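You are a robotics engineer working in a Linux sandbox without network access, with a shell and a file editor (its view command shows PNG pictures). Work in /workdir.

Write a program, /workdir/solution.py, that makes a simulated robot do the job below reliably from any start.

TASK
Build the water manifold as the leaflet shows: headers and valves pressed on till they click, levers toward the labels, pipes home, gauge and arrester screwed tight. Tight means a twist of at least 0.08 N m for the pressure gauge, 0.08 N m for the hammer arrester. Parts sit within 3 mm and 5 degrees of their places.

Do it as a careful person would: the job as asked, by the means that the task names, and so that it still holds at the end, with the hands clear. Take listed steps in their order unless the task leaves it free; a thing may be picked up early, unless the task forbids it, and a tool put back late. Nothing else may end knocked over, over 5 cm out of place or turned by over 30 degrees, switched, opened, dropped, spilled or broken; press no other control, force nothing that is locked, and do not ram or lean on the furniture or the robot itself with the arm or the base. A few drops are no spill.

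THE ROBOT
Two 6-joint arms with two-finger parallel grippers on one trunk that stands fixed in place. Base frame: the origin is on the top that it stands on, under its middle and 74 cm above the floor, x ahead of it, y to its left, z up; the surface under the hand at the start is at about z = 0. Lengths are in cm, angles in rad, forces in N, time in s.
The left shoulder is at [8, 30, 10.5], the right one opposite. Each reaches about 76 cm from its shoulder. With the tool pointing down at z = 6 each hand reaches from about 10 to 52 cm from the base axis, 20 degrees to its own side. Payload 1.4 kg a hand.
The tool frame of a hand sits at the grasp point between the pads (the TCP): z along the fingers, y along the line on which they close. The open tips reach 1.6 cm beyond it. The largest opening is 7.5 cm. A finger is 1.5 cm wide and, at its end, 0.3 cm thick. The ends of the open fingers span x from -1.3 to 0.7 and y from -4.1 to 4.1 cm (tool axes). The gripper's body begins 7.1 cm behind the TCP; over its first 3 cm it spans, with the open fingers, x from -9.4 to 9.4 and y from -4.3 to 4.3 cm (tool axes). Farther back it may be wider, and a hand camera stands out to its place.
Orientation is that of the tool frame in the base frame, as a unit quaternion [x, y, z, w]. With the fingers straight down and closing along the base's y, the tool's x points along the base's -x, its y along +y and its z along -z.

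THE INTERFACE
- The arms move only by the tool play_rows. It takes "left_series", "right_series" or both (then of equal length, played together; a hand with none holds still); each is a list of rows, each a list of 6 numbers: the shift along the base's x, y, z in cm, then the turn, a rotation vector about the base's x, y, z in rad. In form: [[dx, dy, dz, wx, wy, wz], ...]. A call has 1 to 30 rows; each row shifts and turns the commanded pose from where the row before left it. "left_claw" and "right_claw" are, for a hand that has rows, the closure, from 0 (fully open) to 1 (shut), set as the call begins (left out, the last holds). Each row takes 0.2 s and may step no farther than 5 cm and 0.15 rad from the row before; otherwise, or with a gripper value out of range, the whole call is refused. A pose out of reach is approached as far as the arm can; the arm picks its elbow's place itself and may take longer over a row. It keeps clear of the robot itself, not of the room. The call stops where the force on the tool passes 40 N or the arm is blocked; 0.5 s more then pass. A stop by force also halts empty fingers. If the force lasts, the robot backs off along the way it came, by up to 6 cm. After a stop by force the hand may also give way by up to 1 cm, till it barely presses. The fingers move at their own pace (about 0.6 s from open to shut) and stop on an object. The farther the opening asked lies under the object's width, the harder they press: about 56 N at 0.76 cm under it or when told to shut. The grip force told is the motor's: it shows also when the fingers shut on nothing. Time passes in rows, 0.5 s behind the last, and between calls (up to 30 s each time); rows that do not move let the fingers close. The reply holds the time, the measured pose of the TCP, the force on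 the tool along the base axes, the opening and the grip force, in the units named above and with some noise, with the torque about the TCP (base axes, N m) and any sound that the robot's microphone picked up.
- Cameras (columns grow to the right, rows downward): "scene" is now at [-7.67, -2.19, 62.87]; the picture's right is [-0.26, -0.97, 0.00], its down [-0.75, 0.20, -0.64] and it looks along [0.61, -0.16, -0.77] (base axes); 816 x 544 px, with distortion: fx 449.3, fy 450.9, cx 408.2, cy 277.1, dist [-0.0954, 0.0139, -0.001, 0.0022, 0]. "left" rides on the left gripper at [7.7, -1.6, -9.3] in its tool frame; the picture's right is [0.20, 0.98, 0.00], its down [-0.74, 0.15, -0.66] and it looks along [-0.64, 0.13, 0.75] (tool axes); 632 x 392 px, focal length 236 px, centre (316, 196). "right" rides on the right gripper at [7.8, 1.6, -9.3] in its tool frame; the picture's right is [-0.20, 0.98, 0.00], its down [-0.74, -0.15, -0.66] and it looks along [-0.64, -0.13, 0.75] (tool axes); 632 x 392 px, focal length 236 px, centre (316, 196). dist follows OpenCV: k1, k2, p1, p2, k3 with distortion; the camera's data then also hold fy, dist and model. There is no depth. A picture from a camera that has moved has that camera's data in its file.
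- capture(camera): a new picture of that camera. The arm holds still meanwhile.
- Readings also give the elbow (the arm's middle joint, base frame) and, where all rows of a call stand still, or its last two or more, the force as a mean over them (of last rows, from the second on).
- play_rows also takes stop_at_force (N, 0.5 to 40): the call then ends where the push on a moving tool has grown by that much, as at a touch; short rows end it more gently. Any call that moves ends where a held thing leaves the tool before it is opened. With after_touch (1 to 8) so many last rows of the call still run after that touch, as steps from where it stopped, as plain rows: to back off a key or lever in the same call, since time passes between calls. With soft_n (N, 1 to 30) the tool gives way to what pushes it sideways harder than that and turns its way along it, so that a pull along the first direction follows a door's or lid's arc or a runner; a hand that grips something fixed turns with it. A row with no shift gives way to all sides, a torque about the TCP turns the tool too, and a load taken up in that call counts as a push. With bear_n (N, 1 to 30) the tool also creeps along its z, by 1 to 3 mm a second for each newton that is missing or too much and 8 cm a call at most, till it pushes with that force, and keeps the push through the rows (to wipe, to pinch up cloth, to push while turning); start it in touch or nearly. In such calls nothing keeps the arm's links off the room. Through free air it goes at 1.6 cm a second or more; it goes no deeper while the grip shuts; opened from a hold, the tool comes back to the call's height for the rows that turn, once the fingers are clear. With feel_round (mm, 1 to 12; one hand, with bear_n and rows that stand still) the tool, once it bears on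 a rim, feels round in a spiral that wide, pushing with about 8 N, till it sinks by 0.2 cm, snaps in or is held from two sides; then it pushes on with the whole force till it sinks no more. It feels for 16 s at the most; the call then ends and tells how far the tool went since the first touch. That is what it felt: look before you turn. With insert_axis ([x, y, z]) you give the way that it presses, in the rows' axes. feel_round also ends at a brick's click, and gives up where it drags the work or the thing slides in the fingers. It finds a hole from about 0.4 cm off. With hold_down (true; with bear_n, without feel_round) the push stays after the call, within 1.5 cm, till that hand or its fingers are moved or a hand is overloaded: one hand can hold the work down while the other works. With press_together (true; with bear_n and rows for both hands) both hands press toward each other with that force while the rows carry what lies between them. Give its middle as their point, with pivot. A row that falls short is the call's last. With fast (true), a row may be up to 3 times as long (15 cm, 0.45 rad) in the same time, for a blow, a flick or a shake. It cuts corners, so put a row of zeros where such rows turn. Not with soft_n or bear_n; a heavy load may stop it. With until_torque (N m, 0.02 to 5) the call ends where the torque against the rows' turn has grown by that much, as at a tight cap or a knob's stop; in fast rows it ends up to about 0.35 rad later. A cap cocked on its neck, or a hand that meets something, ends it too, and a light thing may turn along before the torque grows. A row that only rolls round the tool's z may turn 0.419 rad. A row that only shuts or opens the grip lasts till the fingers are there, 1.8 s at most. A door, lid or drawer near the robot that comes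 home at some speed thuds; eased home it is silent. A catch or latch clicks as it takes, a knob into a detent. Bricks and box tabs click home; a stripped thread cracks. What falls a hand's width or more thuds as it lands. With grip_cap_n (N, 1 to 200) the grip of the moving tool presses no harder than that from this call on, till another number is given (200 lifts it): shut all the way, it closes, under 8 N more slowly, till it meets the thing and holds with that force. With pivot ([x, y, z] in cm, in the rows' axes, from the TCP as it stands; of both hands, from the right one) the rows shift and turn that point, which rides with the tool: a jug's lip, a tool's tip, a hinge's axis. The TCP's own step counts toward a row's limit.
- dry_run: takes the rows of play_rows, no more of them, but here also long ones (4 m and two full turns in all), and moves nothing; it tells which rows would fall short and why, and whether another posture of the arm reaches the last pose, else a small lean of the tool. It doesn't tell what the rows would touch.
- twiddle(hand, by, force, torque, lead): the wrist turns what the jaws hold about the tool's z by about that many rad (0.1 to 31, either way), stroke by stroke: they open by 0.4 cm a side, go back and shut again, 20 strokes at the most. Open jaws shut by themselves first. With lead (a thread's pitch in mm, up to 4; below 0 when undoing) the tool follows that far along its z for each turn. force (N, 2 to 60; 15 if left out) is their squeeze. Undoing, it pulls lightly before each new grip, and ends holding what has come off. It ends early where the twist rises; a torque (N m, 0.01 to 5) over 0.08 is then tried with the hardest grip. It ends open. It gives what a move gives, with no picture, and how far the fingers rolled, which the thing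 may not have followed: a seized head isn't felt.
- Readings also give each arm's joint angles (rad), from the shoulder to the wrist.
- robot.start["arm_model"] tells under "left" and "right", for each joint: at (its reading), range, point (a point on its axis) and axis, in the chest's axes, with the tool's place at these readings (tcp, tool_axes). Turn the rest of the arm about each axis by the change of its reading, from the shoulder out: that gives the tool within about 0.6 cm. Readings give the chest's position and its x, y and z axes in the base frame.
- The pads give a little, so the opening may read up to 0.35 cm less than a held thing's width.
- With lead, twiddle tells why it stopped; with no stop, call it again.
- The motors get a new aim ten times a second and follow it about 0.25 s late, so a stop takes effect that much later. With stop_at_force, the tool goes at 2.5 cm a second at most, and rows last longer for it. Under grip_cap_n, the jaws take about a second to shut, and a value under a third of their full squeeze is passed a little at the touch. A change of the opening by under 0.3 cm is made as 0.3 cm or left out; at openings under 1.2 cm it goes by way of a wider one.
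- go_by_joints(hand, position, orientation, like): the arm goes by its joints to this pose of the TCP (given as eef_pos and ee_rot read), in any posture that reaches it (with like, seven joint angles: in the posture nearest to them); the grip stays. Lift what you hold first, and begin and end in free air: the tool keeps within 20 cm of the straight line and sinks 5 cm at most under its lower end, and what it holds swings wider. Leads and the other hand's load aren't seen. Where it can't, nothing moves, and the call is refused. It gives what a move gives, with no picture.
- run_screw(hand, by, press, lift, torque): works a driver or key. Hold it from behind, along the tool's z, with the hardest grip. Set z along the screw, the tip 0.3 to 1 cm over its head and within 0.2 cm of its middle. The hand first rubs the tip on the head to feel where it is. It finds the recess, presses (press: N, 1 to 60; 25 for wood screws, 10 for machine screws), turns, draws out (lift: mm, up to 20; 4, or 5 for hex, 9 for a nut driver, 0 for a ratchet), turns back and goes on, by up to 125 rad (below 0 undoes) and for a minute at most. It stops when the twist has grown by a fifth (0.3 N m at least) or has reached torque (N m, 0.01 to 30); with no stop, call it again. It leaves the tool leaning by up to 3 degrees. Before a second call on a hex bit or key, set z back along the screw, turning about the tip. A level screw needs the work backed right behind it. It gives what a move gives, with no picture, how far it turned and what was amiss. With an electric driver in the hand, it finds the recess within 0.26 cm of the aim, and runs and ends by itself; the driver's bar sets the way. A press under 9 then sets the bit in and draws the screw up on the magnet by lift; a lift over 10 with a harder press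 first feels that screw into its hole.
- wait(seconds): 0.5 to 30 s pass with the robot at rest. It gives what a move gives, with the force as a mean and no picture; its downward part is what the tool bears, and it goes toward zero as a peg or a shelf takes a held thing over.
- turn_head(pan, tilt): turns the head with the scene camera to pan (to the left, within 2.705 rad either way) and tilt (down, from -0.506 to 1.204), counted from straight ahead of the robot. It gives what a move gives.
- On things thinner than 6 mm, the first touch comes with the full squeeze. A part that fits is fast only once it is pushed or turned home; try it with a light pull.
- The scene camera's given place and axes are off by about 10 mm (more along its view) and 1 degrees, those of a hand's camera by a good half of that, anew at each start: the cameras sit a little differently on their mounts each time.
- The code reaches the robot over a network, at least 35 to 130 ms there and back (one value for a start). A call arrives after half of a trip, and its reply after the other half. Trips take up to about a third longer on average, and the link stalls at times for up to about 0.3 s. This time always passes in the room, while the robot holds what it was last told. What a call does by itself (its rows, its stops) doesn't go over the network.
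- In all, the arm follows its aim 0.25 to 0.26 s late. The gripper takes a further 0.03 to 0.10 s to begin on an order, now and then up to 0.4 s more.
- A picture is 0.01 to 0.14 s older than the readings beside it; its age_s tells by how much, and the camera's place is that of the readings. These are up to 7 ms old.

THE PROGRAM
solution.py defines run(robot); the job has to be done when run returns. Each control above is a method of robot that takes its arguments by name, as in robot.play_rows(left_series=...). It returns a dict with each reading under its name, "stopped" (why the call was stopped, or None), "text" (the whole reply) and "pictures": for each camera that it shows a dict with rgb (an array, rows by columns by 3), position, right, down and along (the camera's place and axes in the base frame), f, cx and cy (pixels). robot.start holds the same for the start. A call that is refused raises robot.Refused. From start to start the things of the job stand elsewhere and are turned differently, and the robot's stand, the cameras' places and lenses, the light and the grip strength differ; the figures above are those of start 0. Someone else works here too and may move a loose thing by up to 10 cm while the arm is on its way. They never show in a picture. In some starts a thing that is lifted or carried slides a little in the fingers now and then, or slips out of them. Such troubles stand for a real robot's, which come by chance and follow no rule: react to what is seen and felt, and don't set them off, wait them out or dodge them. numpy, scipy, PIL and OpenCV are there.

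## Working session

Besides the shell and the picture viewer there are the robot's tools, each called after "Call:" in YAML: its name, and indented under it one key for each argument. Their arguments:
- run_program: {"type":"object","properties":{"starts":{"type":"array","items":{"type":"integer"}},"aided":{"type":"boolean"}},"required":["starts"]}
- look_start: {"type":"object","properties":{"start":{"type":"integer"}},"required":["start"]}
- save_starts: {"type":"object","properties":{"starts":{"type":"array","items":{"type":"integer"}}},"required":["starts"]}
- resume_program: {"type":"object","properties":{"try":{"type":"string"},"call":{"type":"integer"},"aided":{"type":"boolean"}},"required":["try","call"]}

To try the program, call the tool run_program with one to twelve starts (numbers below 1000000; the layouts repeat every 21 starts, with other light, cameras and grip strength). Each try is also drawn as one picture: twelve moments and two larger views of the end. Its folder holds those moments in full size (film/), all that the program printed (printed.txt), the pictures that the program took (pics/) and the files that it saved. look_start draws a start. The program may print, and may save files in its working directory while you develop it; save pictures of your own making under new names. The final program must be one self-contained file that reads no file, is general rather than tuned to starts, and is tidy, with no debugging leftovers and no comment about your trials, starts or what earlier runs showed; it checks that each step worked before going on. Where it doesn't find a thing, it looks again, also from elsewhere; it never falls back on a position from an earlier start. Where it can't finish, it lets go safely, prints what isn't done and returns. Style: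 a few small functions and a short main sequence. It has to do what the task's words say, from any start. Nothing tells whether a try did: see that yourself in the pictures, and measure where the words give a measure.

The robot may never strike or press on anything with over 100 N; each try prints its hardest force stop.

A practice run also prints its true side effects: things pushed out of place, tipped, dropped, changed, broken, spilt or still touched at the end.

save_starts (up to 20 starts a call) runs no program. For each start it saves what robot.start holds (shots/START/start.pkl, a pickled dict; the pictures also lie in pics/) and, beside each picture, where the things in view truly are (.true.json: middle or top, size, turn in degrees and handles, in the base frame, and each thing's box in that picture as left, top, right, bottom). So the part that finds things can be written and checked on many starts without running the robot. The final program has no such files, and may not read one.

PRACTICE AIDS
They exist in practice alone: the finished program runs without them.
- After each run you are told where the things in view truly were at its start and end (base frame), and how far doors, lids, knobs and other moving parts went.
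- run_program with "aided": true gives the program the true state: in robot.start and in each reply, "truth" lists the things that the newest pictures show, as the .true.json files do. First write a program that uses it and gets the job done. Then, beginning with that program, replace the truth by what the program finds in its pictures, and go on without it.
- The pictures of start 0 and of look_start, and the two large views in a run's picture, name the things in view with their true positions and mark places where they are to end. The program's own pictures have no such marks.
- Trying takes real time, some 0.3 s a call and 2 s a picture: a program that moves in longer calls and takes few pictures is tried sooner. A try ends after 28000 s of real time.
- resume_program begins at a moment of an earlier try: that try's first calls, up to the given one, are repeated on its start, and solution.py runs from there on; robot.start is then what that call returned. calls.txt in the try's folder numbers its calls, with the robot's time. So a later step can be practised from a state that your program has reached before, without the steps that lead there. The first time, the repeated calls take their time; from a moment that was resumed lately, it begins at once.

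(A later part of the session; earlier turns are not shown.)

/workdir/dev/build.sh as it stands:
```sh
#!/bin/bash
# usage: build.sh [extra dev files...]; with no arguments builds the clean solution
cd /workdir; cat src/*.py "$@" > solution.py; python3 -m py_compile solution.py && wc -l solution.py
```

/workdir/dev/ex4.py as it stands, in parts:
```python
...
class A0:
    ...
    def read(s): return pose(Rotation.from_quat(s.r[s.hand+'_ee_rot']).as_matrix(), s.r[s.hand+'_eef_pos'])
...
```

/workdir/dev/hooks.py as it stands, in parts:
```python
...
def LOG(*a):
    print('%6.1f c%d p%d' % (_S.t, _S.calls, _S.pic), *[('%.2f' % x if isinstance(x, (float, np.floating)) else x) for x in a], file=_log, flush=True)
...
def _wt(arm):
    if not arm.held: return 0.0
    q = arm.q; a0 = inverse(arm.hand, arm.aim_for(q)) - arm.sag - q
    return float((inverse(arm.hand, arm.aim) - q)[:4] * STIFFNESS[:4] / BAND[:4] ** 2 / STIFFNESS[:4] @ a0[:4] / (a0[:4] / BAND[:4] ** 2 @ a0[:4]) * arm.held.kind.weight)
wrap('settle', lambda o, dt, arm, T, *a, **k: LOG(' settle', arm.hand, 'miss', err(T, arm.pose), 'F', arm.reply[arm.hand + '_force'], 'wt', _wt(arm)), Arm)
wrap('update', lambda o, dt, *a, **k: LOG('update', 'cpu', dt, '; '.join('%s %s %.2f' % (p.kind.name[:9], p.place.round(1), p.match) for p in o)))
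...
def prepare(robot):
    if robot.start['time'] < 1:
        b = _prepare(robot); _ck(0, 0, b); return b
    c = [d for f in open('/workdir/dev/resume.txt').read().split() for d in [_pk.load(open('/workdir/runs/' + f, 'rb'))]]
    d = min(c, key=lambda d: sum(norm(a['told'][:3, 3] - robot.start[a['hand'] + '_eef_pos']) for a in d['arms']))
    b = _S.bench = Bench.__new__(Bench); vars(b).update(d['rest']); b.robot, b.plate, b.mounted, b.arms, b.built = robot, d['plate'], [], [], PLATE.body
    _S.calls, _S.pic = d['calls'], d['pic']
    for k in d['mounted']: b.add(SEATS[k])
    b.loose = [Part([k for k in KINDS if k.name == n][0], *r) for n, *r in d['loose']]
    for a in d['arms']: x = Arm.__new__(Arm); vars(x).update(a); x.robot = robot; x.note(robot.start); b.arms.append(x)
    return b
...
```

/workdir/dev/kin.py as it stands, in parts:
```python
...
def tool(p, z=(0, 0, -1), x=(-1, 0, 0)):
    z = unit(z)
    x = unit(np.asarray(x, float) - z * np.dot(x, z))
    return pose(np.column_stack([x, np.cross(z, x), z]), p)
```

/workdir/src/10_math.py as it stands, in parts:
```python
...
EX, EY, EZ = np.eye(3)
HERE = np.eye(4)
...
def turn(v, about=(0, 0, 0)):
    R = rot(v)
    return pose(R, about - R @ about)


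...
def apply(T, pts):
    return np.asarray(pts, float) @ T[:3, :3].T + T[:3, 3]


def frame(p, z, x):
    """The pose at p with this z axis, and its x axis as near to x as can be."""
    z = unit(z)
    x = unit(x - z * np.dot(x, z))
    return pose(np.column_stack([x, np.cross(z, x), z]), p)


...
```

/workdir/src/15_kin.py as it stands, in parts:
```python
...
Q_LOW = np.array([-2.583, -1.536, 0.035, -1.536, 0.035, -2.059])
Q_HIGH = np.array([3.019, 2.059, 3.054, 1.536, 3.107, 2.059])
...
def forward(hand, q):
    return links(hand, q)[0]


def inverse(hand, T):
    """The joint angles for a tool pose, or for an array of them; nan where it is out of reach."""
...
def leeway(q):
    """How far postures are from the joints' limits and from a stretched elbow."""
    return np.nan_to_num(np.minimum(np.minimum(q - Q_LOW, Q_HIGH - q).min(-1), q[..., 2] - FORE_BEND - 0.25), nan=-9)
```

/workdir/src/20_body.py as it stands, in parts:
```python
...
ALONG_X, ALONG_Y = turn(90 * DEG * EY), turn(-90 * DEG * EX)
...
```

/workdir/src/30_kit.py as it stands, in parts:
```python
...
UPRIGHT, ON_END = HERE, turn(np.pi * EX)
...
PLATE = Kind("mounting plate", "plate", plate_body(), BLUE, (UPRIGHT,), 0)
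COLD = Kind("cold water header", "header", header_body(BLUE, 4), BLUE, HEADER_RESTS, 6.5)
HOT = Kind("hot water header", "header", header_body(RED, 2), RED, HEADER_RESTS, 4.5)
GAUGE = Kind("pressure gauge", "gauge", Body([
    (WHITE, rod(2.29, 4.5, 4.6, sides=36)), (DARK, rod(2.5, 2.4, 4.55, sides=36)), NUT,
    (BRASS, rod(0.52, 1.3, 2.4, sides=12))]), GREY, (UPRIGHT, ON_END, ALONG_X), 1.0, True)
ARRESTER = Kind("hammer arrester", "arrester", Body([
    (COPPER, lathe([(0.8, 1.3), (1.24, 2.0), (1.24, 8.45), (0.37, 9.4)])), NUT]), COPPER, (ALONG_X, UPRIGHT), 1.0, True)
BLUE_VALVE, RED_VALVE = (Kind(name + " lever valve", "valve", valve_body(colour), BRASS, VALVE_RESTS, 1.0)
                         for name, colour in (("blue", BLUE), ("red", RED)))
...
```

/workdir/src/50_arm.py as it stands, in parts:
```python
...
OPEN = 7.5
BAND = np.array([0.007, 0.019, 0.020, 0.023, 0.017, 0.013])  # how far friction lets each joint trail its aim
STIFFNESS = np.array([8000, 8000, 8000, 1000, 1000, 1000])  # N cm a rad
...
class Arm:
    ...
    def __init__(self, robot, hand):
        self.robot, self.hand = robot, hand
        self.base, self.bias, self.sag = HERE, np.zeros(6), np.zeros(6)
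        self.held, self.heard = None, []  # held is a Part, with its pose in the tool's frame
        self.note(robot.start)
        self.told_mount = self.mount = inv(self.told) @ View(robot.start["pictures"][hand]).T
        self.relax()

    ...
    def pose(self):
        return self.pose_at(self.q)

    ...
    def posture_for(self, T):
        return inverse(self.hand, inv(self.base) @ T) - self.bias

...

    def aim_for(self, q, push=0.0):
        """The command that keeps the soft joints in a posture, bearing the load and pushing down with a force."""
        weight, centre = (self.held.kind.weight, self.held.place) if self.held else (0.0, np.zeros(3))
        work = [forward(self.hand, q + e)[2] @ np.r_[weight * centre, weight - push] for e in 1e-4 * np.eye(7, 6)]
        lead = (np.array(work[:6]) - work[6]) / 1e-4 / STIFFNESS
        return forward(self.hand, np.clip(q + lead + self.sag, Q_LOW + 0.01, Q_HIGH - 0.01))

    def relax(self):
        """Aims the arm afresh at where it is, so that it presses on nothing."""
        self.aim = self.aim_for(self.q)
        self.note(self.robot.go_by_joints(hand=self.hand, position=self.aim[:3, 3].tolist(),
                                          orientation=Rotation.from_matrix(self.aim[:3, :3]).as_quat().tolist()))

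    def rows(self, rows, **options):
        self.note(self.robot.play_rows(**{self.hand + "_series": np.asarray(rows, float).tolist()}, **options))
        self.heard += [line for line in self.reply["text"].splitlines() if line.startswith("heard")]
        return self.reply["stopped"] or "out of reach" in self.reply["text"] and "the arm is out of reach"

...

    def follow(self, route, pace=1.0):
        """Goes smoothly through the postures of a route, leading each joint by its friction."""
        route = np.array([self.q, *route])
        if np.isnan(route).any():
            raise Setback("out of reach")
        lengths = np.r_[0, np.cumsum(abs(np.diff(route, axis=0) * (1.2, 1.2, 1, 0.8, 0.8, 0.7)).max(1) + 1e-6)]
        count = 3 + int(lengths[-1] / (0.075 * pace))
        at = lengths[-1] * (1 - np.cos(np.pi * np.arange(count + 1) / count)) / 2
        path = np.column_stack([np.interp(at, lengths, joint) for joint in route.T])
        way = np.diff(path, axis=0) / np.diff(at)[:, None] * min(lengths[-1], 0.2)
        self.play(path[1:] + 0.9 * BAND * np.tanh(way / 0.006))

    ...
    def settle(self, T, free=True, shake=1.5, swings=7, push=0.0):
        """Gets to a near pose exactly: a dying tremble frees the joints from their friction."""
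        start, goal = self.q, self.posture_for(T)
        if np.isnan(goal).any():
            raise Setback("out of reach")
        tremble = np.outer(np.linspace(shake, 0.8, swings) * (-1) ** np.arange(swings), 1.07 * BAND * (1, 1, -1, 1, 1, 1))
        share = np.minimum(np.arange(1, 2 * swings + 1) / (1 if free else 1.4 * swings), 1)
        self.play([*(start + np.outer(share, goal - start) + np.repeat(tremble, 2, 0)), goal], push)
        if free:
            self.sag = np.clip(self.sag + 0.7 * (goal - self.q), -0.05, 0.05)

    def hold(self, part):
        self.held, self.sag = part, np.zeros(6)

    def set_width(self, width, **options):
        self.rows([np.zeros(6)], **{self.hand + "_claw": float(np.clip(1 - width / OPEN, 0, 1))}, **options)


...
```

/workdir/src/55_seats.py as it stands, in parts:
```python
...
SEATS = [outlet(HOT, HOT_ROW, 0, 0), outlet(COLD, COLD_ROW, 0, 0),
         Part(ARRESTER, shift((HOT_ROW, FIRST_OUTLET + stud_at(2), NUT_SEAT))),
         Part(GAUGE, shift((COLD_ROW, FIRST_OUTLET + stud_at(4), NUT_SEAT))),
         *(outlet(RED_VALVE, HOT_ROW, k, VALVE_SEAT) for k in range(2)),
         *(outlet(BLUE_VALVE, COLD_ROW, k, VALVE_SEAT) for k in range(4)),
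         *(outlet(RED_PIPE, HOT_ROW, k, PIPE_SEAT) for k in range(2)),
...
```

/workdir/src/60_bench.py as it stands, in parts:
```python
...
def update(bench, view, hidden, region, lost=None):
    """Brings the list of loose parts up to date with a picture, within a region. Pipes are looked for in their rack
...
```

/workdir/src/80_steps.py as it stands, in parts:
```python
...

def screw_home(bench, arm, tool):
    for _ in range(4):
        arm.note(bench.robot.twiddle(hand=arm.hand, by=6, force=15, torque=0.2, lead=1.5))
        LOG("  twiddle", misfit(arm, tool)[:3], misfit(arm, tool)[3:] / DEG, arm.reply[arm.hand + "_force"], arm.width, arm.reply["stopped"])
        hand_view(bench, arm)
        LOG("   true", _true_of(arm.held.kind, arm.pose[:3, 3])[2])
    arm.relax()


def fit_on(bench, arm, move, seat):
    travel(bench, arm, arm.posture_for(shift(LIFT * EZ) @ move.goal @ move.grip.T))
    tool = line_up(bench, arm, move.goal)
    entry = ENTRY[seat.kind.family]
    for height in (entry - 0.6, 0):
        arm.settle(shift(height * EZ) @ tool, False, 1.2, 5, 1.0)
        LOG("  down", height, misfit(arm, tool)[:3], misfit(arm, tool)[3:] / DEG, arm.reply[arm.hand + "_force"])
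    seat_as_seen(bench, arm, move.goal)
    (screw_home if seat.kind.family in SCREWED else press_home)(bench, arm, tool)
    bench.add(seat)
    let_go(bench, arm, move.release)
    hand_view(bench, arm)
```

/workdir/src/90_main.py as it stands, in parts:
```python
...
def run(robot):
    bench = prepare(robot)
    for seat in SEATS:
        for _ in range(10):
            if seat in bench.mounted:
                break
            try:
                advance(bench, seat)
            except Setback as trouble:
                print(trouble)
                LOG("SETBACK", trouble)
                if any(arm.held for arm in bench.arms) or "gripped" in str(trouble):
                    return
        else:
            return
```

```bash
cd /workdir; cat > dev/lg.sh <<'E'
#!/bin/bash
# lg.sh RUN START [from-time] [to-time] [grep -v pattern]
awk -v a=${3:-0} -v b=${4:-99999} '$1+0>=a && $1+0<=b || $1+0==0' /workdir/runs/$(printf %03d $1)_start$2/log.txt | grep -v -E "${5:-calib|travel|width|CK|track}" | sed -E 's/^ +//; s/ c[0-9]+ p/ p/; s/ +/ /g; s/\[ /[/g; s/ cpu [0-9.]+//' | cut -c1-${W:-190}
E
chmod +x dev/lg.sh; dev/lg.sh 13 1 115 480; dev/lg.sh 13 0 120 | tail -8;  dev/lg.sh 13 3 60 | head -4
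```

```text
133.4 p20 update hot water [36.3 21.4 3.8] 0.78; cold wate [36.3 14.6 4. ] 0.78; pressure [23.5 29. 3.2] 0.65; hammer ar [47.6 32.2 2.2] 0.67
133.4 p20 PLAN hot water header [36.33 21.37 3.76] left steps 1 h[0. -2.8 1.6] w4.8/4.8 tilt 20->20 to [44. -0. 2.] up1 cost 0.4
146.5 p21 settle left miss [-0.15 0.01 -0.17|-0.1 0.8 -0.1] F [0.3, 0.3, 0.4] wt 0.00
154.4 p22 load [0.75, 0.73, 0.54, 0.41] 214 [-0.17 0.02 0.38|0.3 -0.8 0.6]
154.4 p22 held est-true [-0.02 0.04 -0.27] true [43.0, -4.4, 9.5] yaw -89.00 tilt 1
154.4 p22 lineup [0.22 -0.47 1.5 ] [-1.37 -0.03 0.36] sag [0. 0. 0. 0. 0. 0.]
157.8 p22 settle left miss [-0.07 0.02 -0.88|0.7 1.0 -0.0] F [-3.9, 3.0, -7.5] wt 7.04
157.8 p23 load [0.7, 0.7, 0.6, 0.44] 210 [-0.01 0.01 0.01|-0.1 -0.1 0.1]
157.8 p23 held est-true [-0.05 0.2 -0.09] true [42.9, -4.2, 7.0] yaw -90.00 tilt 2
157.8 p23 lineup [0.1 -0.1 -0.88] [0.47 0.52 -0.05] sag [0. -0.93 0.35 -0.26 0.08 0. ]
161.2 p23 settle left miss [-0.08 0.00 -0.59|0.5 0.5 0.0] F [-3.7, 3.3, -7.0] wt 7.67
161.2 p24 load [0.68, 0.68, 0.64, 0.61] 212 [-0.02 0.01 0.02|-0.1 -0.3 0.2]
161.2 p24 held est-true [-0.06 0.2 -0.08] true [42.9, -4.2, 7.5] yaw -90.00 tilt 1
161.2 p24 lineup [0.11 -0.1 -0.41] [-0.05 0.01 -0.12] sag [-0.06 -1.38 0.26 -0.22 0.02 -0.07]
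164.6 p24 settle left miss [-0.03 -0.08 0.06|0.1 -0.0 -0.0] F [-2.6, 1.5, -6.7] wt 7.25
164.6 p25 load [0.68, 0.68, 0.52, 0.53] 208 [0.02 -0.02 -0.01|0.2 0.3 -0.1]
164.6 p25 held est-true [-0.09 0.09 -0.12] true [42.9, -4.1, 8.0] yaw -90.00 tilt 1
164.6 p25 lineup [0.14 -0.07 0.11] [0.1 -0.06 0.05] sag [-0.15 -1.54 0.65 -0.45 -0.06 -0.12]
167.9 p25 settle left miss [0.10 -0.11 0.03|-0.0 -0.0 0.2] F [3.6, -2.3, -3.8] wt 7.42
167.9 p26 load [0.66, 0.66, 0.53, 0.41] 210 [0.00 0.00 0.00|-0.0 0.0 -0.0]
167.9 p26 held est-true [-0.01 0.14 -0.1 ] true [42.9, -4.2, 7.9] yaw -90.00 tilt 1
167.9 p26 lineup [0.17 -0.16 0.01] [-0.09 -0.15 0.07] sag [-0.17 -1.9 1.35 -0.73 -0.09 -0.25]
171.3 p26 settle left miss [-0.10 0.05 -0.22|0.1 0.3 -0.0] F [4.0, -3.1, -3.6] wt 7.79
174.2 p26 settle left miss [-0.17 0.11 -0.45|0.5 0.8 -0.1] F [2.9, -2.5, -4.4] wt 8.05
174.2 p26 down 2.12 [-0.2 0.13 1.69] [0.46 0.75 -0.09] [2.9, -2.5, -4.4]
177.1 p26 settle left miss [-0.07 0.15 0.42|-0.3 -0.1 -0.3] F [-0.4, 0.4, -5.5] wt 5.57
177.1 p26 down 0 [-0.05 0.14 0.41] [-0.32 -0.14 -0.33] [-0.4, 0.4, -5.5]
177.1 p27 load [0.62, 0.58, 0.45, 0.51] 209 [0.05 -0.04 -0.01|-1.1 0.4 -0.2]
177.1 p27 held est-true [0.02 0.17 -0.11] true [42.7, -3.9, 5.1] yaw -90.00 tilt 3
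179.2 p27 settle left miss [-0.06 0.22 0.27|-0.2 0.0 -0.4] F [-3.1, 1.9, -3.2] wt 2.12
179.2 p27 press 5 [-0.05 0.21 0.27] [-0.16 0.03 -0.36] [-3.1, 1.9, -3.2] 2.79
180.9 p27 settle left miss [0.02 0.07 -0.10|-0.1 0.1 -0.0] F [3.1, -1.8, 2.7] wt -2.07
180.9 p27 press 10 [-0.03 0.28 0.16] [-0.24 0.11 -0.37] [3.1, -1.8, 2.7] 2.79
182.5 p27 settle left miss [0.02 0.05 -0.46|-0.2 -0.0 0.0] F [1.5, 0.0, 6.3] wt -6.73
182.5 p27 press 15 [-0.01 0.32 -0.3 ] [-0.4 0.1 -0.37] [1.5, 0.0, 6.3] 2.79
184.1 p27 settle left miss [0.02 0.03 -0.16|0.1 -0.3 -0.1] F [3.1, -2.7, 13.4] wt -11.89
184.1 p27 press 20 [0.02 0.35 -0.46] [-0.31 -0.16 -0.49] [3.1, -2.7, 13.4] 2.79
185.7 p27 say play_rows heard: snap
185.7 p27 settle left miss [-0.06 0.02 -0.24|-0.2 -0.2 0.0] F [0.0, -0.8, 16.3] wt -16.93
185.7 p27 press 25 [-0.04 0.37 -0.7 ] [-0.46 -0.32 -0.46] [0.0, -0.8, 16.3] 2.79
187.1 p27 unloaded [0.08 0.17 -0.19] [-1.44 -0.68 -0.37] [2.7, -4.4, -4.8] 2.79
191.0 p28 DONE hot water header true-seat [-0. 0. 0.] true [42.8, -4.0, 4.6] yaw -90.00 tilt 0 [1.8, 7.4]
191.0 p28 PLAN cold water header [36.33 14.55 3.96] left steps 1 h[0. -8.2 1.6] w4.8/4.8 tilt 19->20 to [34. -0. 2.] up1 cost 0.4
208.1 p30 update cold wate [39.9 20.9 3.9] 0.77
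208.1 p30 PLAN cold water header [39.88 20.91 3.88] left steps 1 h[0. -8.2 1.6] w4.8/4.8 tilt 21->20 to [34. -0. 2.] up1 cost 0.4
222.6 p31 settle left miss [-0.19 -0.02 0.05|-0.3 0.5 0.1] F [-0.1, 0.7, 0.5] wt 0.00
231.9 p32 load [0.73, 0.77, 0.69, 0.5] 150 [-0.11 0.01 0.38|0.1 0.2 0.2]
231.9 p32 held est-true [-0.07 0.35 -0.03] true [33.0, -10.3, 9.1] yaw -90.00 tilt 2
231.9 p32 lineup [0.1 -0.5 1.33] [-0.14 -0.31 0.3 ] sag [0. 0. 0. 0. 0. 0.]
235.5 p32 settle left miss [-0.04 -0.19 -0.27|0.2 0.6 -0.0] F [1.1, -2.1, -4.9] wt 7.72
235.5 p33 load [0.74, 0.74, 0.68, 0.52] 149 [-0.09 0.00 0.15|0.8 -0.4 -0.1]
235.5 p33 held est-true [0.01 0.21 0. ] true [32.9, -10.0, 7.4] yaw -90.00 tilt 3
235.5 p33 lineup [0.11 -0.38 -0.5 ] [-0.37 1.31 -0.28] sag [-0.03 -0.68 0.73 -0.41 0.23 -0.1 ]
239.1 p33 settle left miss [0.00 -0.02 -0.44|0.4 0.4 -0.1] F [1.8, -1.3, -5.5] wt 8.44
239.1 p34 load [0.86, 0.86, 0.58, 0.55] 153 [-0.04 -0.00 0.01|0.5 0.1 -0.1]
239.1 p34 held est-true [-0.01 0.16 0.04] true [32.9, -9.7, 7.4] yaw -90.00 tilt 2
239.1 p34 lineup [0.12 -0.08 -0.43] [0.28 0.77 -0.23] sag [-0.02 -1.14 0.85 -0.44 0.32 -0. ]
242.7 p34 settle left miss [0.01 -0.01 -0.25|0.1 0.1 0.0] F [0.3, 0.1, -5.9] wt 8.32
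242.7 p35 load [0.88, 0.88, 0.64, 0.73] 158 [-0.01 -0.01 0.01|0.2 -0.0 -0.1]
242.7 p35 held est-true [-0.09 0.13 0.08] true [33.0, -9.6, 7.6] yaw -90.00 tilt 1
242.7 p35 lineup [0.16 0. -0.22] [0.03 0.4 0.14] sag [0. -1.27 0.68 -0.24 0.38 -0.01]
246.2 p35 settle left miss [-0.03 0.11 -0.18|0.3 0.1 0.1] F [-0.3, 0.0, -6.9] wt 8.59
246.2 p36 load [0.89, 0.89, 0.69, 0.73] 157 [-0.01 -0.00 0.01|0.1 -0.0 -0.0]
246.2 p36 held est-true [0.02 0.21 0.05] true [32.8, -9.6, 7.7] yaw -90.00 tilt 1
246.2 p36 lineup [0. 0.02 -0.14] [0.12 0.05 -0.12] sag [0.01 -1.3 0.48 -0.21 0.31 -0.04]
249.8 p36 settle left miss [-0.02 0.03 0.31|0.2 0.0 -0.2] F [2.8, -4.3, -5.3] wt 7.68
249.8 p36 down 2.12 [-0. 0.04 2.46] [0.19 0.04 -0.17] [2.8, -4.3, -5.3]
252.6 p36 settle left miss [-0.12 0.13 0.37|0.1 0.1 -0.1] F [1.3, -1.4, -5.4] wt 7.38
252.6 p36 down 0 [-0.12 0.13 0.39] [0.12 0.12 -0.11] [1.3, -1.4, -5.4]
252.6 p37 load [0.77, 0.77, 0.64, 0.75] 158 [0.01 -0.07 -0.01|0.5 0.1 -0.4]
252.6 p37 held est-true [-0.01 0.19 0.04] true [32.8, -9.5, 5.0] yaw -90.00 tilt 1
254.9 p37 settle left miss [-0.14 0.11 -0.00|0.1 -0.1 -0.2] F [-1.6, 1.1, -3.1] wt 3.57
254.9 p37 press 5 [-0.1 0.12 0.01] [0.13 -0.06 -0.24] [-1.6, 1.1, -3.1] 2.79
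256.6 p37 settle left miss [-0.02 0.03 -0.14|0.3 -0.0 -0.2] F [2.8, -3.9, 3.4] wt -0.62
256.6 p37 press 10 [-0.1 0.16 -0.08] [0.45 -0.08 -0.41] [2.8, -3.9, 3.4] 2.79
258.2 p37 settle left miss [-0.05 0.05 -0.13|0.3 -0.1 -0.1] F [0.8, -0.7, 6.6] wt -5.58
258.2 p37 press 15 [-0.14 0.23 -0.17] [0.71 -0.16 -0.48] [0.8, -0.7, 6.6] 2.79
259.8 p37 settle left miss [-0.01 0.07 -0.13|0.1 -0.1 0.0] F [-1.0, 1.4, 9.3] wt -10.49
259.8 p37 press 20 [-0.14 0.31 -0.29] [0.79 -0.24 -0.46] [-1.0, 1.4, 9.3] 2.79
261.4 p37 settle left miss [-0.06 0.08 -0.14|0.2 0.0 0.1] F [-0.3, 1.0, 15.0] wt -15.16
261.4 p37 press 25 [-0.22 0.4 -0.41] [0.96 -0.22 -0.39] [-0.3, 1.0, 15.0] 2.79
263.0 p37 say play_rows heard: snap
263.0 p37 settle left miss [-0.04 0.03 -0.18|0.1 -0.1 -0.1] F [0.7, 0.6, 19.9] wt -19.89
263.0 p37 press 30 [-0.23 0.43 -0.57] [1.05 -0.32 -0.54] [0.7, 0.6, 19.9] 2.79
264.2 p37 unloaded [-0.12 0.06 -0.15] [-0.18 -0.79 -0.52] [0.1, -1.5, -6.8] 2.79
267.9 p38 DONE cold water header true-seat [-0. 0. 0.] true [32.8, -9.5, 4.6] yaw -90.00 tilt 0 [1.8, 7.4]
274.4 p39 update hammer ar [48. 32.8 2.2] 0.94
274.4 p39 PLAN hammer arrester [48.05 32.82 2.2 ] left steps 3 h[0. 0. 4.8] w4.5/4.5 tilt 11->10 to [32. 25. 2.] up0 cost 0.3
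292.5 p40 settle left miss [-0.18 -0.03 0.18|0.1 0.1 0.1] F [-2.5, -1.0, -0.3] wt 0.00
303.4 p41 load [0.88, 0.85, 0.81, 0.42] 111 [0.00 0.01 0.21|0.3 0.8 0.3]
303.4 p41 held est-true [-0.1 0.2 -0.18] true [29.2, 19.8, 5.7] yaw 153.00 tilt 91
308.0 p41 settle left miss [-0.28 0.13 0.07|0.8 0.8 0.2] F [0.1, -1.4, 0.1] wt -0.90
311.5 p41 PLAN hammer arrester [29.99 20.85 2.13] right steps 2 h[0. 0. 6.6] w4.5/4.5 tilt 40->50 to [23. -9. 1.] up1 cost 0.8
338.2 p42 settle right miss [-0.28 0.08 0.49|0.3 -0.2 -0.1] F [0.3, -0.3, 0.1] wt 0.00
349.2 p43 load [0.81, 0.81, 0.53, 0.48] 47 [-0.11 0.09 -0.23|0.1 0.6 -1.4]
349.2 p43 held est-true [0.15 0.15 -0.26] true [22.5, -10.3, 9.4] yaw -136.00 tilt 2
353.9 p43 settle right miss [0.01 -0.12 -0.03|-0.7 0.0 -0.1] F [-1.1, 0.3, 0.4] wt 0.74
357.7 p43 PLAN hammer arrester [23.37 -9.17 5.6 ] right steps 1 h[0. 0. 4.8] w4.5/4.5 tilt 0->0 to [44. -12. 5.] up1 cost 0.0
375.1 p44 settle right miss [-0.11 0.04 -0.14|-0.3 0.0 0.1] F [1.8, 0.4, -0.4] wt 0.00
384.3 p45 load [0.79, 0.71, 0.41, 0.53] 103 [0.04 0.01 -0.08|-0.2 -0.1 0.1]
384.3 p45 held est-true [-0.11 -0.2 0.13] true [42.8, -12.6, 13.0] yaw 134.00 tilt 1
384.3 p45 lineup [-0.12 0.33 1.74] [-0.42 0.85 1.05] sag [0. 0. 0. 0. 0. 0.]
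387.8 p45 settle right miss [-0.15 0.14 -0.50|0.0 0.6 0.2] F [-1.3, 0.0, -2.7] wt 2.77
387.8 p46 load [0.78, 0.78, 0.5, 0.53] 104 [0.00 -0.01 -0.02|0.0 -0.0 0.0]
387.8 p46 held est-true [-0.06 -0.06 0.1 ] true [42.7, -13.0, 10.8] yaw 133.00 tilt 1
387.8 p46 lineup [-0.14 -0. -0.47] [0.02 0.6 0.01] sag [-0.12 -0.27 -0.39 0.24 0.15 0.04]
391.4 p46 settle right miss [-0.07 -0.07 -0.06|-0.3 0.4 -0.0] F [0.7, 0.9, -1.1] wt 2.54
391.4 p47 load [0.77, 0.59, 0.55, 0.55] 104 [-0.01 0.00 0.01|-0.0 -0.1 0.0]
391.4 p47 held est-true [-0.1 -0.03 0.1 ] true [42.8, -13.1, 11.2] yaw 133.00 tilt 1
391.4 p47 lineup [-0.03 -0.18 -0.06] [-0.51 0.24 -0.23] sag [-0.14 -0.44 -0.19 -0.11 -0. -0.01]
394.9 p47 settle right miss [-0.05 0.00 -0.26|-0.2 0.4 0.0] F [-0.2, -0.1, -1.7] wt 3.40
394.9 p48 load [0.77, 0.77, 0.41, 0.53] 104 [0.01 -0.00 -0.00|0.0 0.1 0.0]
394.9 p48 held est-true [-0.09 0. 0.1 ] true [42.8, -13.0, 11.0] yaw 133.00 tilt 1
394.9 p48 lineup [-0.04 -0.04 -0.26] [-0.08 0.28 -0.22] sag [-0.2 -0.67 -0.25 -0.13 -0.08 -0.04]
398.4 p48 settle right miss [-0.02 -0.06 0.10|-0.1 0.1 -0.2] F [1.2, 1.6, -0.8] wt 1.87
398.4 p48 down 0.55 [-0.03 -0.06 0.65] [-0.06 0.13 -0.21] [1.2, 1.6, -0.8]
401.2 p48 settle right miss [-0.05 0.00 0.63|0.1 -0.2 -0.2] F [3.2, 0.5, 2.4] wt 0.21
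401.2 p48 down 0 [-0.04 0.01 0.63] [0.1 -0.19 -0.21] [3.2, 0.5, 2.4]
401.2 p49 load [0.78, 0.71, 0.66, 0.46] 105 [0.00 -0.00 -0.00|0.0 0.2 0.0]
401.2 p49 held est-true [-0.11 0.01 0.02] true [42.8, -13.0, 10.3] yaw 134.00 tilt 0
470.4 p49 say twiddle fingers rolled: 0.052 / strokes: 3
470.4 p49 twiddle [0.42 -0.15 -0.46] [0.98 -0.16 -9.03] [6.2, 1.3, 2.4] 7.50 None
470.4 p50 true {'name': 'hammer arrester', 'centre': [42.8, -13.0, 10.3], 'size': [2.5, 2.5, 9.4], 'yaw': 134.0, 'tilt': 0, 'foot_top_z': [5.6, 15.0]}
132.6 p22 load [0.8, 0.84, 0.65, 0.85] 231 [0.12 0.03 0.31|0.4 2.4 0.2]
132.6 p22 held est-true [-0.06 0.15 -0.14] true [43.0, -4.0, 9.0] yaw -89.00 tilt 4
132.6 p22 lineup [0.17 0.17 1.35] [2.79 -0.58 0.89] sag [0. 0. 0. 0. 0. 0.]
135.9 p22 settle left miss [0.06 0.21 -0.67|1.3 0.2 0.3] F [0.8, 0.3, -3.9] wt 6.18
135.9 p23 load [0.21, 0.33, 0.44, 0.31] 220 [-0.27 0.04 0.84|-0.4 -13.4 0.6]
135.9 p23 held est-true [0.03 0.06 -0.14] true [42.8, -3.5, 7.0] yaw -90.00 tilt 12
135.9 p23 lineup [0.08 -0.21 -1.38] [-11.86 -0.12 -0.4 ] sag [-0.04 -0.64 0.2 -0.24 -0.6 -0.11]
135.9 p23 cpu total 22.80
80.5 p14 say play_rows right hand out of reach, approached as far as the arm can: row 23 (row 23: the arm would meet the robot's body; short by 0.5 cm and 0.087 rad)
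81.2 p14 Traceback (most recent call last):
File "solution.py", line 1452, in run
try: _run(Spy(robot))
```

```bash
cd /workdir; dev/lg.sh 13 1 470 1100 "calib|travel|width|CK|track|settle|lineup" | sed "s/'size.*'yaw'/yaw/"; cat > dev/txt.py <<'E'
E
grep -n twiddle runs/013_start1/calls.txt
```

```text
470.4 p49 say twiddle fingers rolled: 0.052 / strokes: 3
470.4 p49 twiddle [0.42 -0.15 -0.46] [0.98 -0.16 -9.03] [6.2, 1.3, 2.4] 7.50 None
470.4 p50 true {'name': 'hammer arrester', 'centre': [42.8, -13.0, 10.3], yaw: 134.0, 'tilt': 0, 'foot_top_z': [5.6, 15.0]}
513.0 p50 say twiddle fingers rolled: 0.052 / strokes: 3 / stopped: the arm has no room for the strokes
513.0 p50 twiddle [0.04 0.11 -0.45] [1.95 0.48 -9.03] [4.9, 1.3, 1.9] 2.45 the arm has no room for the strokes
513.0 p51 true {'name': 'hammer arrester', 'centre': [42.8, -13.0, 10.3], yaw: 126.0, 'tilt': 0, 'foot_top_z': [5.6, 15.0]}
586.2 p51 say twiddle fingers rolled: 0.052 / strokes: 3
586.2 p51 twiddle [0.09 -0.07 -0.48] [2.68 -0.1 -9.5 ] [1.4, 0.9, 0.4] 7.50 None
586.2 p52 true {'name': 'hammer arrester', 'centre': [42.8, -13.0, 10.3], yaw: 117.0, 'tilt': 0, 'foot_top_z': [5.6, 15.0]}
614.7 p52 say twiddle fingers rolled: 0.052 / strokes: 3 / stopped: the arm has no room for the strokes
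614.7 p52 twiddle [0.06 0.22 -0.42] [3.42 0.79 -9.43] [4.2, 2.0, 0.9] 2.45 the arm has no room for the strokes
614.7 p53 true {'name': 'hammer arrester', 'centre': [42.8, -13.0, 10.3], yaw: 110.0, 'tilt': 0, 'foot_top_z': [5.6, 15.0]}
619.5 p54 DONE hammer arrester true-seat [0. 0. 0.6] true [42.8, -13.0, 10.3] yaw 110.00 tilt 0 [5.6, 15.0]
633.4 p55 update pressure [23.5 29.2 3.2] 0.61
633.4 p55 PLAN pressure gauge [23.47 29.16 3.25] left steps 2 h[0. 0. 3.5] w7.0/7.0 tilt 3->0 to [23. -9. 1.] up1 cost 0.0
657.5 p57 load [0.86, 0.87, 0.32, 0.25] 157 [-0.24 -0.01 0.12|0.4 -1.4 -0.2]
657.5 p57 held est-true [-0. -0.03 -0.04] true [21.8, -10.4, 7.3] yaw -130.00 tilt 4
665.9 p57 PLAN pressure gauge [23.37 -9.17 3.2 ] right steps 1 h[0. 0. 3.5] w7.0/7.0 tilt 0->0 to [34. -23. 5.] up1 cost 0.0
702.4 p59 load [0.77, 0.77, 0.36, 0.32] 146 [-0.10 -0.01 -0.01|-0.3 0.6 0.1]
702.4 p59 held est-true [-0.08 -0.2 -0.08] true [32.9, -23.7, 11.5] yaw 140.00 tilt 1
705.7 p60 load [0.76, 0.76, 0.35, 0.17] 147 [-0.01 -0.02 0.02|0.0 0.0 0.1]
705.7 p60 held est-true [-0.14 -0.12 -0.16] true [32.8, -24.0, 8.9] yaw 139.00 tilt 2
709.0 p61 load [0.73, 0.73, 0.32, 0.19] 147 [-0.01 -0.01 0.00|0.1 -0.0 0.1]
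709.0 p61 held est-true [-0.15 -0.08 -0.16] true [32.8, -24.0, 8.9] yaw 139.00 tilt 2
712.3 p62 load [0.78, 0.78, 0.31, 0.18] 147 [-0.00 -0.01 0.00|0.1 0.0 0.0]
712.3 p62 held est-true [-0.18 -0.11 -0.21] true [32.9, -23.8, 9.1] yaw 140.00 tilt 2
715.7 p62 down 0.55 [-0.05 -0.04 0.59] [-0.2 -0.1 -0.06] [-0.4, -0.1, -0.3]
718.5 p62 down 0 [-0.06 -0.19 0.5 ] [-0.36 -0.43 -0.06] [-1.6, -1.1, 1.5]
718.5 p63 load [0.77, 0.75, 0.29, 0.18] 151 [0.06 -0.01 0.01|0.1 1.9 0.1]
718.5 p63 held est-true [-0.15 -0.09 -0.21] true [32.8, -24.0, 7.9] yaw 140.00 tilt 0
750.1 p63 say twiddle fingers rolled: 0.052 / strokes: 3 / stopped: the arm has no room for the strokes
750.1 p63 twiddle [-0.27 -0.72 -0.58] [-0.67 0.19 -23.07] [5.8, 0.9, 0.6] 4.77 the arm has no room for the strokes
750.1 p64 true {'name': 'pressure gauge', 'centre': [32.8, -24.0, 7.9], yaw: 139.0, 'tilt': 0, 'foot_top_z': [5.6, 10.2]}
781.1 p64 say twiddle fingers rolled: 0.052 / strokes: 3 / stopped: the arm has no room for the strokes
781.1 p64 twiddle [-0.58 -1.1 -1.46] [-0.67 1.15 -23.91] [4.1, 0.9, 0.5] 4.64 the arm has no room for the strokes
781.1 p65 true {'name': 'pressure gauge', 'centre': [32.8, -24.0, 7.9], yaw: 139.0, 'tilt': 0, 'foot_top_z': [5.6, 10.2]}
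811.0 p65 say twiddle fingers rolled: 0.052 / strokes: 3 / stopped: the arm has no room for the strokes
811.0 p65 twiddle [-0.95 -1.5 -2.4 ] [-0.83 2.44 -25.12] [2.7, 1.1, 0.5] 4.37 the arm has no room for the strokes
811.0 p66 true {'name': 'pressure gauge', 'centre': [32.8, -24.0, 7.9], yaw: 139.0, 'tilt': 0, 'foot_top_z': [5.6, 10.2]}
840.6 p66 say twiddle fingers rolled: 0.052 / strokes: 3 / stopped: the arm has no room for the strokes
840.6 p66 twiddle [-1.37 -1.99 -3.33] [-1.16 3.56 -26.12] [4.2, 0.8, -0.1] 3.90 the arm has no room for the strokes
840.6 p67 true {'name': 'pressure gauge', 'centre': [32.8, -24.0, 7.9], yaw: 142.0, 'tilt': 0, 'foot_top_z': [5.6, 10.2]}
845.0 p68 DONE pressure gauge true-seat [0. 0. 0.6] true [32.8, -24.0, 7.9] yaw 143.00 tilt 0 [5.6, 10.2]
852.5 p69 update red lever [47.7 -56.9 1.2] 0.79; blue plas [41.4 -46.3 5.4] 0.96; red plast [48.3 -46. 5.4] 0.87
852.5 p69 PLAN red lever valve [47.74 -56.86 1.22] NONE
858.5 p70 update blue leve [25.4 -50. 2. ] 0.86; red lever [34.5 -41.6 2. ] 0.77; blue plas [41.6 -46.4 5.4] 0.93; blue plas [41.5 -40.2 5.4] 0.89
858.5 p70 PLAN red lever valve [47.74 -56.86 1.22] NONE
858.5 p70 PLAN red lever valve [34.48 -41.65 2.04] right steps 3 h[-0.5 -0.1 4.9] w5.4/5.4 tilt 10->10 to [23. -24. 2.] up0 cost 0.7
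885.2 p72 load [0.75, 0.75, 0.4, 0.44] 143 [-0.08 0.10 0.06|-0.6 -0.4 -0.9]
885.2 p72 held est-true [-0.19 -0.09 -0.01] true [22.6, -28.0, 5.6] yaw -2.00 tilt 90
893.6 p72 PLAN red lever valve [47.74 -56.86 1.22] NONE
893.6 p72 PLAN red lever valve [23.42 -27.17 1.94] right steps 2 h[-0.5 -0.1 4.9] w5.4/5.4 tilt 30->60 to [24. -3. 1.] up1 cost 0.8
925.3 p74 load [0.55, 0.54, 0.36, 0.38] 177 [0.03 -0.01 -0.01|-0.3 0.4 -0.6]
925.3 p74 held est-true [0.11 0.21 0.09] true [22.3, -4.1, 8.2] yaw -119.00 tilt 2
933.9 p74 PLAN red lever valve [23.36 -3.17 4.3 ] left steps 1 h[0. 0. 5.4] w4.3/4.3 tilt 30->30 to [44. -0. 5.] up1 cost 0.3
965.5 p76 load [0.75, 0.78, 0.48, 0.71] 174 [-0.03 -0.00 0.02|-0.5 -0.8 -0.4]
965.5 p76 held est-true [0.11 0.23 -0.37] true [42.1, -1.9, 13.8] yaw -92.00 tilt 1
968.9 p77 load [0.8, 0.8, 0.46, 0.45] 169 [-0.01 -0.01 -0.02|0.0 -0.4 0.4]
968.9 p77 held est-true [-0.05 0.16 -0.23] true [42.2, -1.4, 11.0] yaw -92.00 tilt 2
972.3 p78 load [0.8, 0.75, 0.48, 0.55] 169 [-0.03 -0.01 -0.01|-0.1 -0.6 -0.1]
972.3 p78 held est-true [-0.11 0.11 -0.18] true [42.3, -1.2, 10.6] yaw -91.00 tilt 2
975.8 p79 load [0.82, 0.78, 0.46, 0.54] 173 [0.01 -0.00 -0.04|-0.1 -0.3 0.1]
975.8 p79 held est-true [-0.13 0.17 -0.18] true [42.5, -1.3, 11.1] yaw -91.00 tilt 1
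979.2 p80 load [0.85, 0.79, 0.46, 0.5] 169 [0.00 -0.00 -0.01|-0.0 -0.1 0.1]
979.2 p80 held est-true [-0.05 0.25 -0.15] true [42.4, -1.1, 11.4] yaw -91.00 tilt 1
985.5 p80 down 1.65 [-0.24 -0.07 1.4 ] [0.06 0.45 0.07] [0.1, 0.1, -2.4]
988.3 p80 down 0 [-0.19 -0.04 1.23] [-0.81 -0.41 -0.09] [2.4, -2.4, 4.2]
988.3 p81 load [0.78, 0.78, 0.48, 0.45] 168 [-0.09 -0.01 0.02|0.5 -1.1 0.7]
988.3 p81 held est-true [-0.07 0.2 -0.2 ] true [42.2, -1.1, 9.8] yaw -91.00 tilt 2
990.7 p81 press 5 [-0.23 0. 0.98] [-0.68 -0.29 -0.18] [-1.7, 1.8, 4.0] 2.30
992.4 p81 press 10 [-0.31 -0. 0.54] [-0.38 0.07 -0.01] [1.4, -0.8, 8.0] 2.30
994.0 p81 press 15 [-0.36 0.16 0.28] [-0.16 0.45 0.02] [-0.1, 0.2, 12.2] 2.30
995.6 p81 press 20 [-0.46 0.23 0.04] [-0.06 0.56 0.04] [-2.6, 1.0, 16.1] 2.30
997.2 p81 say play_rows heard: snap
997.2 p81 press 25 [-0.61 0.33 -0.73] [0.51 1.16 0.03] [0.8, -1.9, 21.3] 2.30
998.4 p81 unloaded [-0.2 0.02 -0.04] [-0.57 0.07 0.3 ] [-1.1, 0.3, -1.3] 2.30
1002.2 p82 DONE red lever valve true-seat [0.03 0.1 0.05] true [42.3, -1.1, 8.6] yaw -91.00 tilt 1 [5.2, 12.1]
1002.2 p82 PLAN red lever valve [47.74 -56.86 1.22] NONE
1002.2 p82 cpu total 67.73
172:172 470.4 s twiddle
174:174 513.0 s twiddle
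176:176 586.2 s twiddle
178:178 614.7 s twiddle
226:226 750.1 s twiddle
228:228 781.1 s twiddle
230:230 811.0 s twiddle
232:232 840.6 s twiddle
```

```bash
cd /workdir; grep -E "CK|DONE" runs/013_start1/log.txt | cut -c1-60 | tr '\n' ';'; echo; grep -E "settle.*wt" runs/013_start1/log.txt | awk '$1>700 && $1<716 || $1>966 && $1<983' | cut -c1-130
python3 - <<'E'
def sub(f,a,b,n=1):
    s=open(f).read(); assert a in s,(f,a); open(f,'w').write(s.replace(a,b) if n==0 else s.replace(a,b,n))
f='src/80_steps.py'; s=open(f).read(); a=s.index('def screw_home'); b=s.index('def fit_on')
s=s[:a]+'''def stroke(arm, T):
    """The postures of the longest clockwise turn of a hand about its upright axis, and where T is among them."""
    postures = arm.posture_for(np.array([T @ turn(a * EZ) for a in np.arange(-60, 61) * 0.07]))
    ends = np.r_[-1, np.nonzero((leeway(postures) < 0.08) & (np.arange(121) != 60))[0], 121]
    first, last = ends[ends < 60].max() + 1, ends[ends > 60].min()
    return postures[first:last], 60 - first


def twist(arm):
    """The clockwise torque that the motors put on the tool, their friction included, in N m."""
    q = arm.q
    return (inverse(arm.hand, arm.aim) - q) * STIFFNESS @ (inverse(arm.hand, arm.told @ turn(0.01 * EZ)) - q)


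def screw_home(bench, arm, tool):
    kind = arm.held.kind
    T = frame(np.r_[(tool @ arm.held.T)[:2, 3], arm.pose[2, 3]], -EZ, tool[:3, 0])
    arm.hold(None)
    postures, at = stroke(arm, T)
    LOG("stroke", len(postures), at)
    width, last, cap = min(OPEN, arm.width + 2.4), None, 12 if kind is ARRESTER else 6
    for n in range(16):
        arm.set_width(width)
        arm.follow(postures[at::-1], 1.3)
        arm.set_width(0, grip_cap_n=cap)
        arm.rows([np.zeros(6)] * 2)
        out, yaws = [], []
        for k in range(0, len(postures) - 1, 10):
            arm.follow(postures[k + 1:k + 11], 0.8, 3.0)
            t = [t for t in arm.reply["truth"] if t["name"] == kind.name][0]
            yaws.append(t["yaw"])
            out.append("%.2f/%.2f/%d" % (twist(arm), -arm.reply[arm.hand + "_torque"][2], t["yaw"]))
        LOG("  turn", n, cap, arm.width, arm.reply[arm.hand + "_finger_force"], " ".join(out), t["centre"], t["tilt"], "off", arm.pose[:3, 3] - T[:3, 3])
        at = len(postures) - 1
        if abs((yaws[-1] - yaws[0] + 180) % 360 - 180) < 20:
            cap *= 1.6
            if cap > 90:
                break
    arm.set_width(0, grip_cap_n=200)


'''+s[b:]
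open(f,'w').write(s)
f='src/50_arm.py'
sub(f,"def follow(self, route, pace=1.0):","def follow(self, route, pace=1.0, push=0.0):"); sub(f,"np.tanh(way / 0.006))","np.tanh(way / 0.006), push)")
f='src/30_kit.py'
sub(f,'HEADER_RESTS, 6.5)','HEADER_RESTS, 8.0)'); sub(f,'HEADER_RESTS, 4.5)','HEADER_RESTS, 6.8)'); sub(f,'(ALONG_X, UPRIGHT), 1.0','(ALONG_X, UPRIGHT), 2.4')
sub('src/90_main.py',"    for seat in SEATS:","    for seat in SEATS[:4]:")
E
```

```text
 117.9 c43 p19 CK 43; 133.4 c47 p20 CK 47; 191.0 c78 p28 DONE hot water header true-seat [-0.  0.  0.]; 191.0 c78 p28 CK 78; 200.5 c81 p29 SETBACK the cold water header isn't where it ; 208.1 c84 p30 CK 84; 267.9 c115 p38 DONE cold water header true-seat [-0.  0.  0; 267.9 c115 p38 CK 115; 274.4 c118 p39 CK 118; 311.5 c134 p41 CK 134; 357.7 c152 p43 CK 152; 619.5 c184 p54 DONE hammer arrester true-seat [0.  0.  0.6]; 619.5 c184 p54 CK 184; 633.4 c189 p55 CK 189; 665.9 c204 p57 CK 204; 845.0 c238 p68 DONE pressure gauge true-seat [0.  0.  0.6] ; 845.0 c238 p68 CK 238; 852.5 c241 p69 CK 241; 858.5 c243 p70 CK 243; 893.6 c258 p72 CK 258; 933.9 c274 p74 CK 274;1002.2 c308 p82 DONE red lever valve true-seat [0.03 0.1  0.;1002.2 c308 p82 CK 308;1002.2 c308 p82 SETBACK no red lever valve can be gripped;
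 705.7 c217 p59  settle right miss [-0.10 -0.01 -0.13|-0.0 0.3 0.1] F [0.0, 0.0, -1.6] wt 1.82
 709.0 c219 p60  settle right miss [-0.06 -0.10 -0.14|-0.1 0.3 -0.2] F [-2.7, -0.2, -2.0] wt 2.39
 712.3 c221 p61  settle right miss [-0.00 -0.00 0.04|-0.1 0.1 -0.0] F [-0.1, 0.8, -2.2] wt 1.87
 715.7 c223 p62  settle right miss [-0.06 -0.03 0.04|-0.2 -0.1 -0.1] F [-0.4, -0.1, -0.3] wt 0.55
 968.9 c287 p76  settle left miss [-0.25 -0.35 -0.25|0.1 1.5 -0.6] F [-1.1, 1.3, -1.1] wt 3.20
 972.3 c289 p77  settle left miss [-0.07 -0.13 -0.68|0.3 1.1 -0.0] F [2.2, -1.7, -0.4] wt 4.38
 975.8 c291 p78  settle left miss [0.15 -0.10 -0.20|-0.2 -0.1 -0.2] F [0.6, -0.6, -2.5] wt 3.57
 979.2 c293 p79  settle left miss [-0.03 0.07 0.12|0.1 -0.2 -0.1] F [0.3, -0.2, -1.6] wt 3.41
 982.7 c295 p80  settle left miss [0.09 0.02 0.08|-0.1 -0.1 0.0] F [-1.1, 0.6, -0.6] wt 3.25
```

```bash
cd /workdir; cat > dev/ed.py <<'E'
def sub(f,a,b,n=1):
    s=open(f).read(); assert a in s,(f,a); open(f,'w').write(s.replace(a,b) if n==0 else s.replace(a,b,n))
def between(f,a,b,new):
    s=open(f).read(); i=s.index(a); j=s.index(b,i) if b else len(s); open(f,'w').write(s[:i]+new+s[j:])
E
python3 - <<'E'
exec(open('dev/ed.py').read())
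f='src/50_arm.py'
between(f,'    def aim_for(','    def relax(','''    def lead(self, q, point=(0, 0, 0)):
        """How far its aim must lead each of the soft joints to hold up one newton at a point of the tool's frame."""
        heights = np.array([apply(forward(self.hand, q + e), point)[2] for e in 1e-4 * np.eye(7, 6)])
        return (heights[:6] - heights[6]) / 1e-4 / STIFFNESS

    def aim_for(self, q, push=0.0):
        """The command that keeps the arm in a posture, bearing its load and pushing down with a force."""
        load = self.held.kind.weight * self.lead(q, self.held.place) if self.held else 0
        aim = q + load + (self.tare - push) * self.lead(q) + self.sag
        return forward(self.hand, np.clip(aim, Q_LOW + 0.01, Q_HIGH - 0.01))

''')
sub(f,"self.base, self.bias, self.sag = HERE, np.zeros(6), np.zeros(6)","self.base, self.bias = HERE, np.zeros(6)\n        self.tare, self.sag = 1.0, np.zeros(6)  # what the arm's own weight adds, in N at the tool and in each joint")
sub(f,"            self.sag = np.clip(self.sag + 0.7 * (goal - self.q), -0.05, 0.05)","""            miss, lead = goal - self.q, self.lead(goal)
            extra = 0.5 * (miss / BAND ** 2) @ lead / ((lead / BAND ** 2) @ lead)
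            self.tare = np.clip(self.tare + extra, -1, 3.5)
            self.sag = np.clip(self.sag + 0.7 * miss - extra * lead, -0.04, 0.04)""")
f='src/30_kit.py'
sub(f,'HEADER_RESTS, 8.0)','HEADER_RESTS, 6.3)'); sub(f,'HEADER_RESTS, 6.8)','HEADER_RESTS, 5.2)'); sub(f,'(ALONG_X, UPRIGHT), 2.4','(ALONG_X, UPRIGHT), 1.6')
sub(f,'ALONG_X), 1.0, True)\nARR','ALONG_X), 1.4, True)\nARR'); sub(f,'VALVE_RESTS, 1.0','VALVE_RESTS, 1.3')
sub('dev/hooks.py',"vars(x).update(a);","x.tare = 1.0; vars(x).update(a);")
sub('dev/hooks.py',"'wt', _wt(arm))","'tare', arm.tare)")
E
echo 013_start1/ck152.pkl > dev/resume.txt; dev/build.sh dev/hooks.py
```

```text
1494 solution.py
```

Call:
resume_program:
  try: "013_start1"
  call: 152
  aided: true

```text
start 1: the program ran to its end; ended at 959 s after 244 calls; force stops 0; side effects: none; picture: runs/014_start1/film.png
truly, at the start (base frame, cm): blue plastic pipe middle [40.8, -35.0, 5.4], turned -90.0 degrees; blue plastic pipe middle [40.8, -41.0, 5.4], turned -90.0 degrees; blue plastic pipe middle [40.8, -47.0, 5.4], turned -90.0 degrees; white plastic pipe middle [47.8, -35.0, 5.4], turned -90.0 degrees; red plastic pipe middle [47.8, -41.0, 5.4], turned -90.0 degrees; red plastic pipe middle [47.8, -47.0, 5.4], turned -90.0 degrees; cold water header middle [36.1, 13.5, 3.7], turned 0.0 degrees; pressure gauge middle [23.2, 28.1, 3.2], turned 112.0 degrees; blue lever valve middle [14.5, -53.8, 1.1], turned -149.0 degrees; blue lever valve middle [14.4, -19.5, 1.1], turned -106.0 degrees; blue lever valve middle [24.8, -50.6, 2.0], turned 62.0 degrees; blue lever valve middle [47.4, -30.9, 2.0], turned -87.0 degrees; hot water header middle [36.1, 20.5, 3.7], turned 0.0 degrees; hammer arrester middle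 [47.3, 31.3, 2.2], turned -50.0 degrees; red lever valve middle [33.8, -42.4, 2.0], turned 133.0 degrees; red lever valve middle [47.1, -57.5, 1.3], turned -42.0 degrees
truly, at the end (base frame, cm): blue plastic pipe middle [40.8, -35.0, 5.4], turned -90.0 degrees; blue plastic pipe middle [40.8, -41.0, 5.4], turned -90.0 degrees; blue plastic pipe middle [40.8, -47.0, 5.4], turned -90.0 degrees; white plastic pipe middle [47.8, -35.0, 5.4], turned -90.0 degrees; red plastic pipe middle [47.8, -41.0, 5.4], turned -90.0 degrees; red plastic pipe middle [47.8, -47.0, 5.4], turned -90.0 degrees; cold water header middle [32.8, -9.4, 4.6], turned -90.0 degrees; pressure gauge middle [32.8, -23.9, 7.4], turned 143.0 degrees; blue lever valve middle [14.5, -53.8, 1.1], turned -149.0 degrees; blue lever valve middle [14.4, -19.5, 1.1], turned -106.0 degrees; blue lever valve middle [47.4, -30.9, 2.0], turned -87.0 degrees; hot water header middle [42.8, -3.9, 4.6], turned -90.0 degrees; hammer arrester middle [42.8, -12.9, 9.8], turned -92.0 degrees; red lever valve middle [33.8, -42.3, 2.0], turned 133.0 degrees; red lever valve middle [47.1, -57.5, 1.3], turned -42.0 degrees; plumbing parts board middle [36.3, -10.0, 1.4], turned -90.0 degrees
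stopped in row 6 (right hand): the held thing left the tool; the commanded pose is now the measured one
no pressure gauge can be gripped
```

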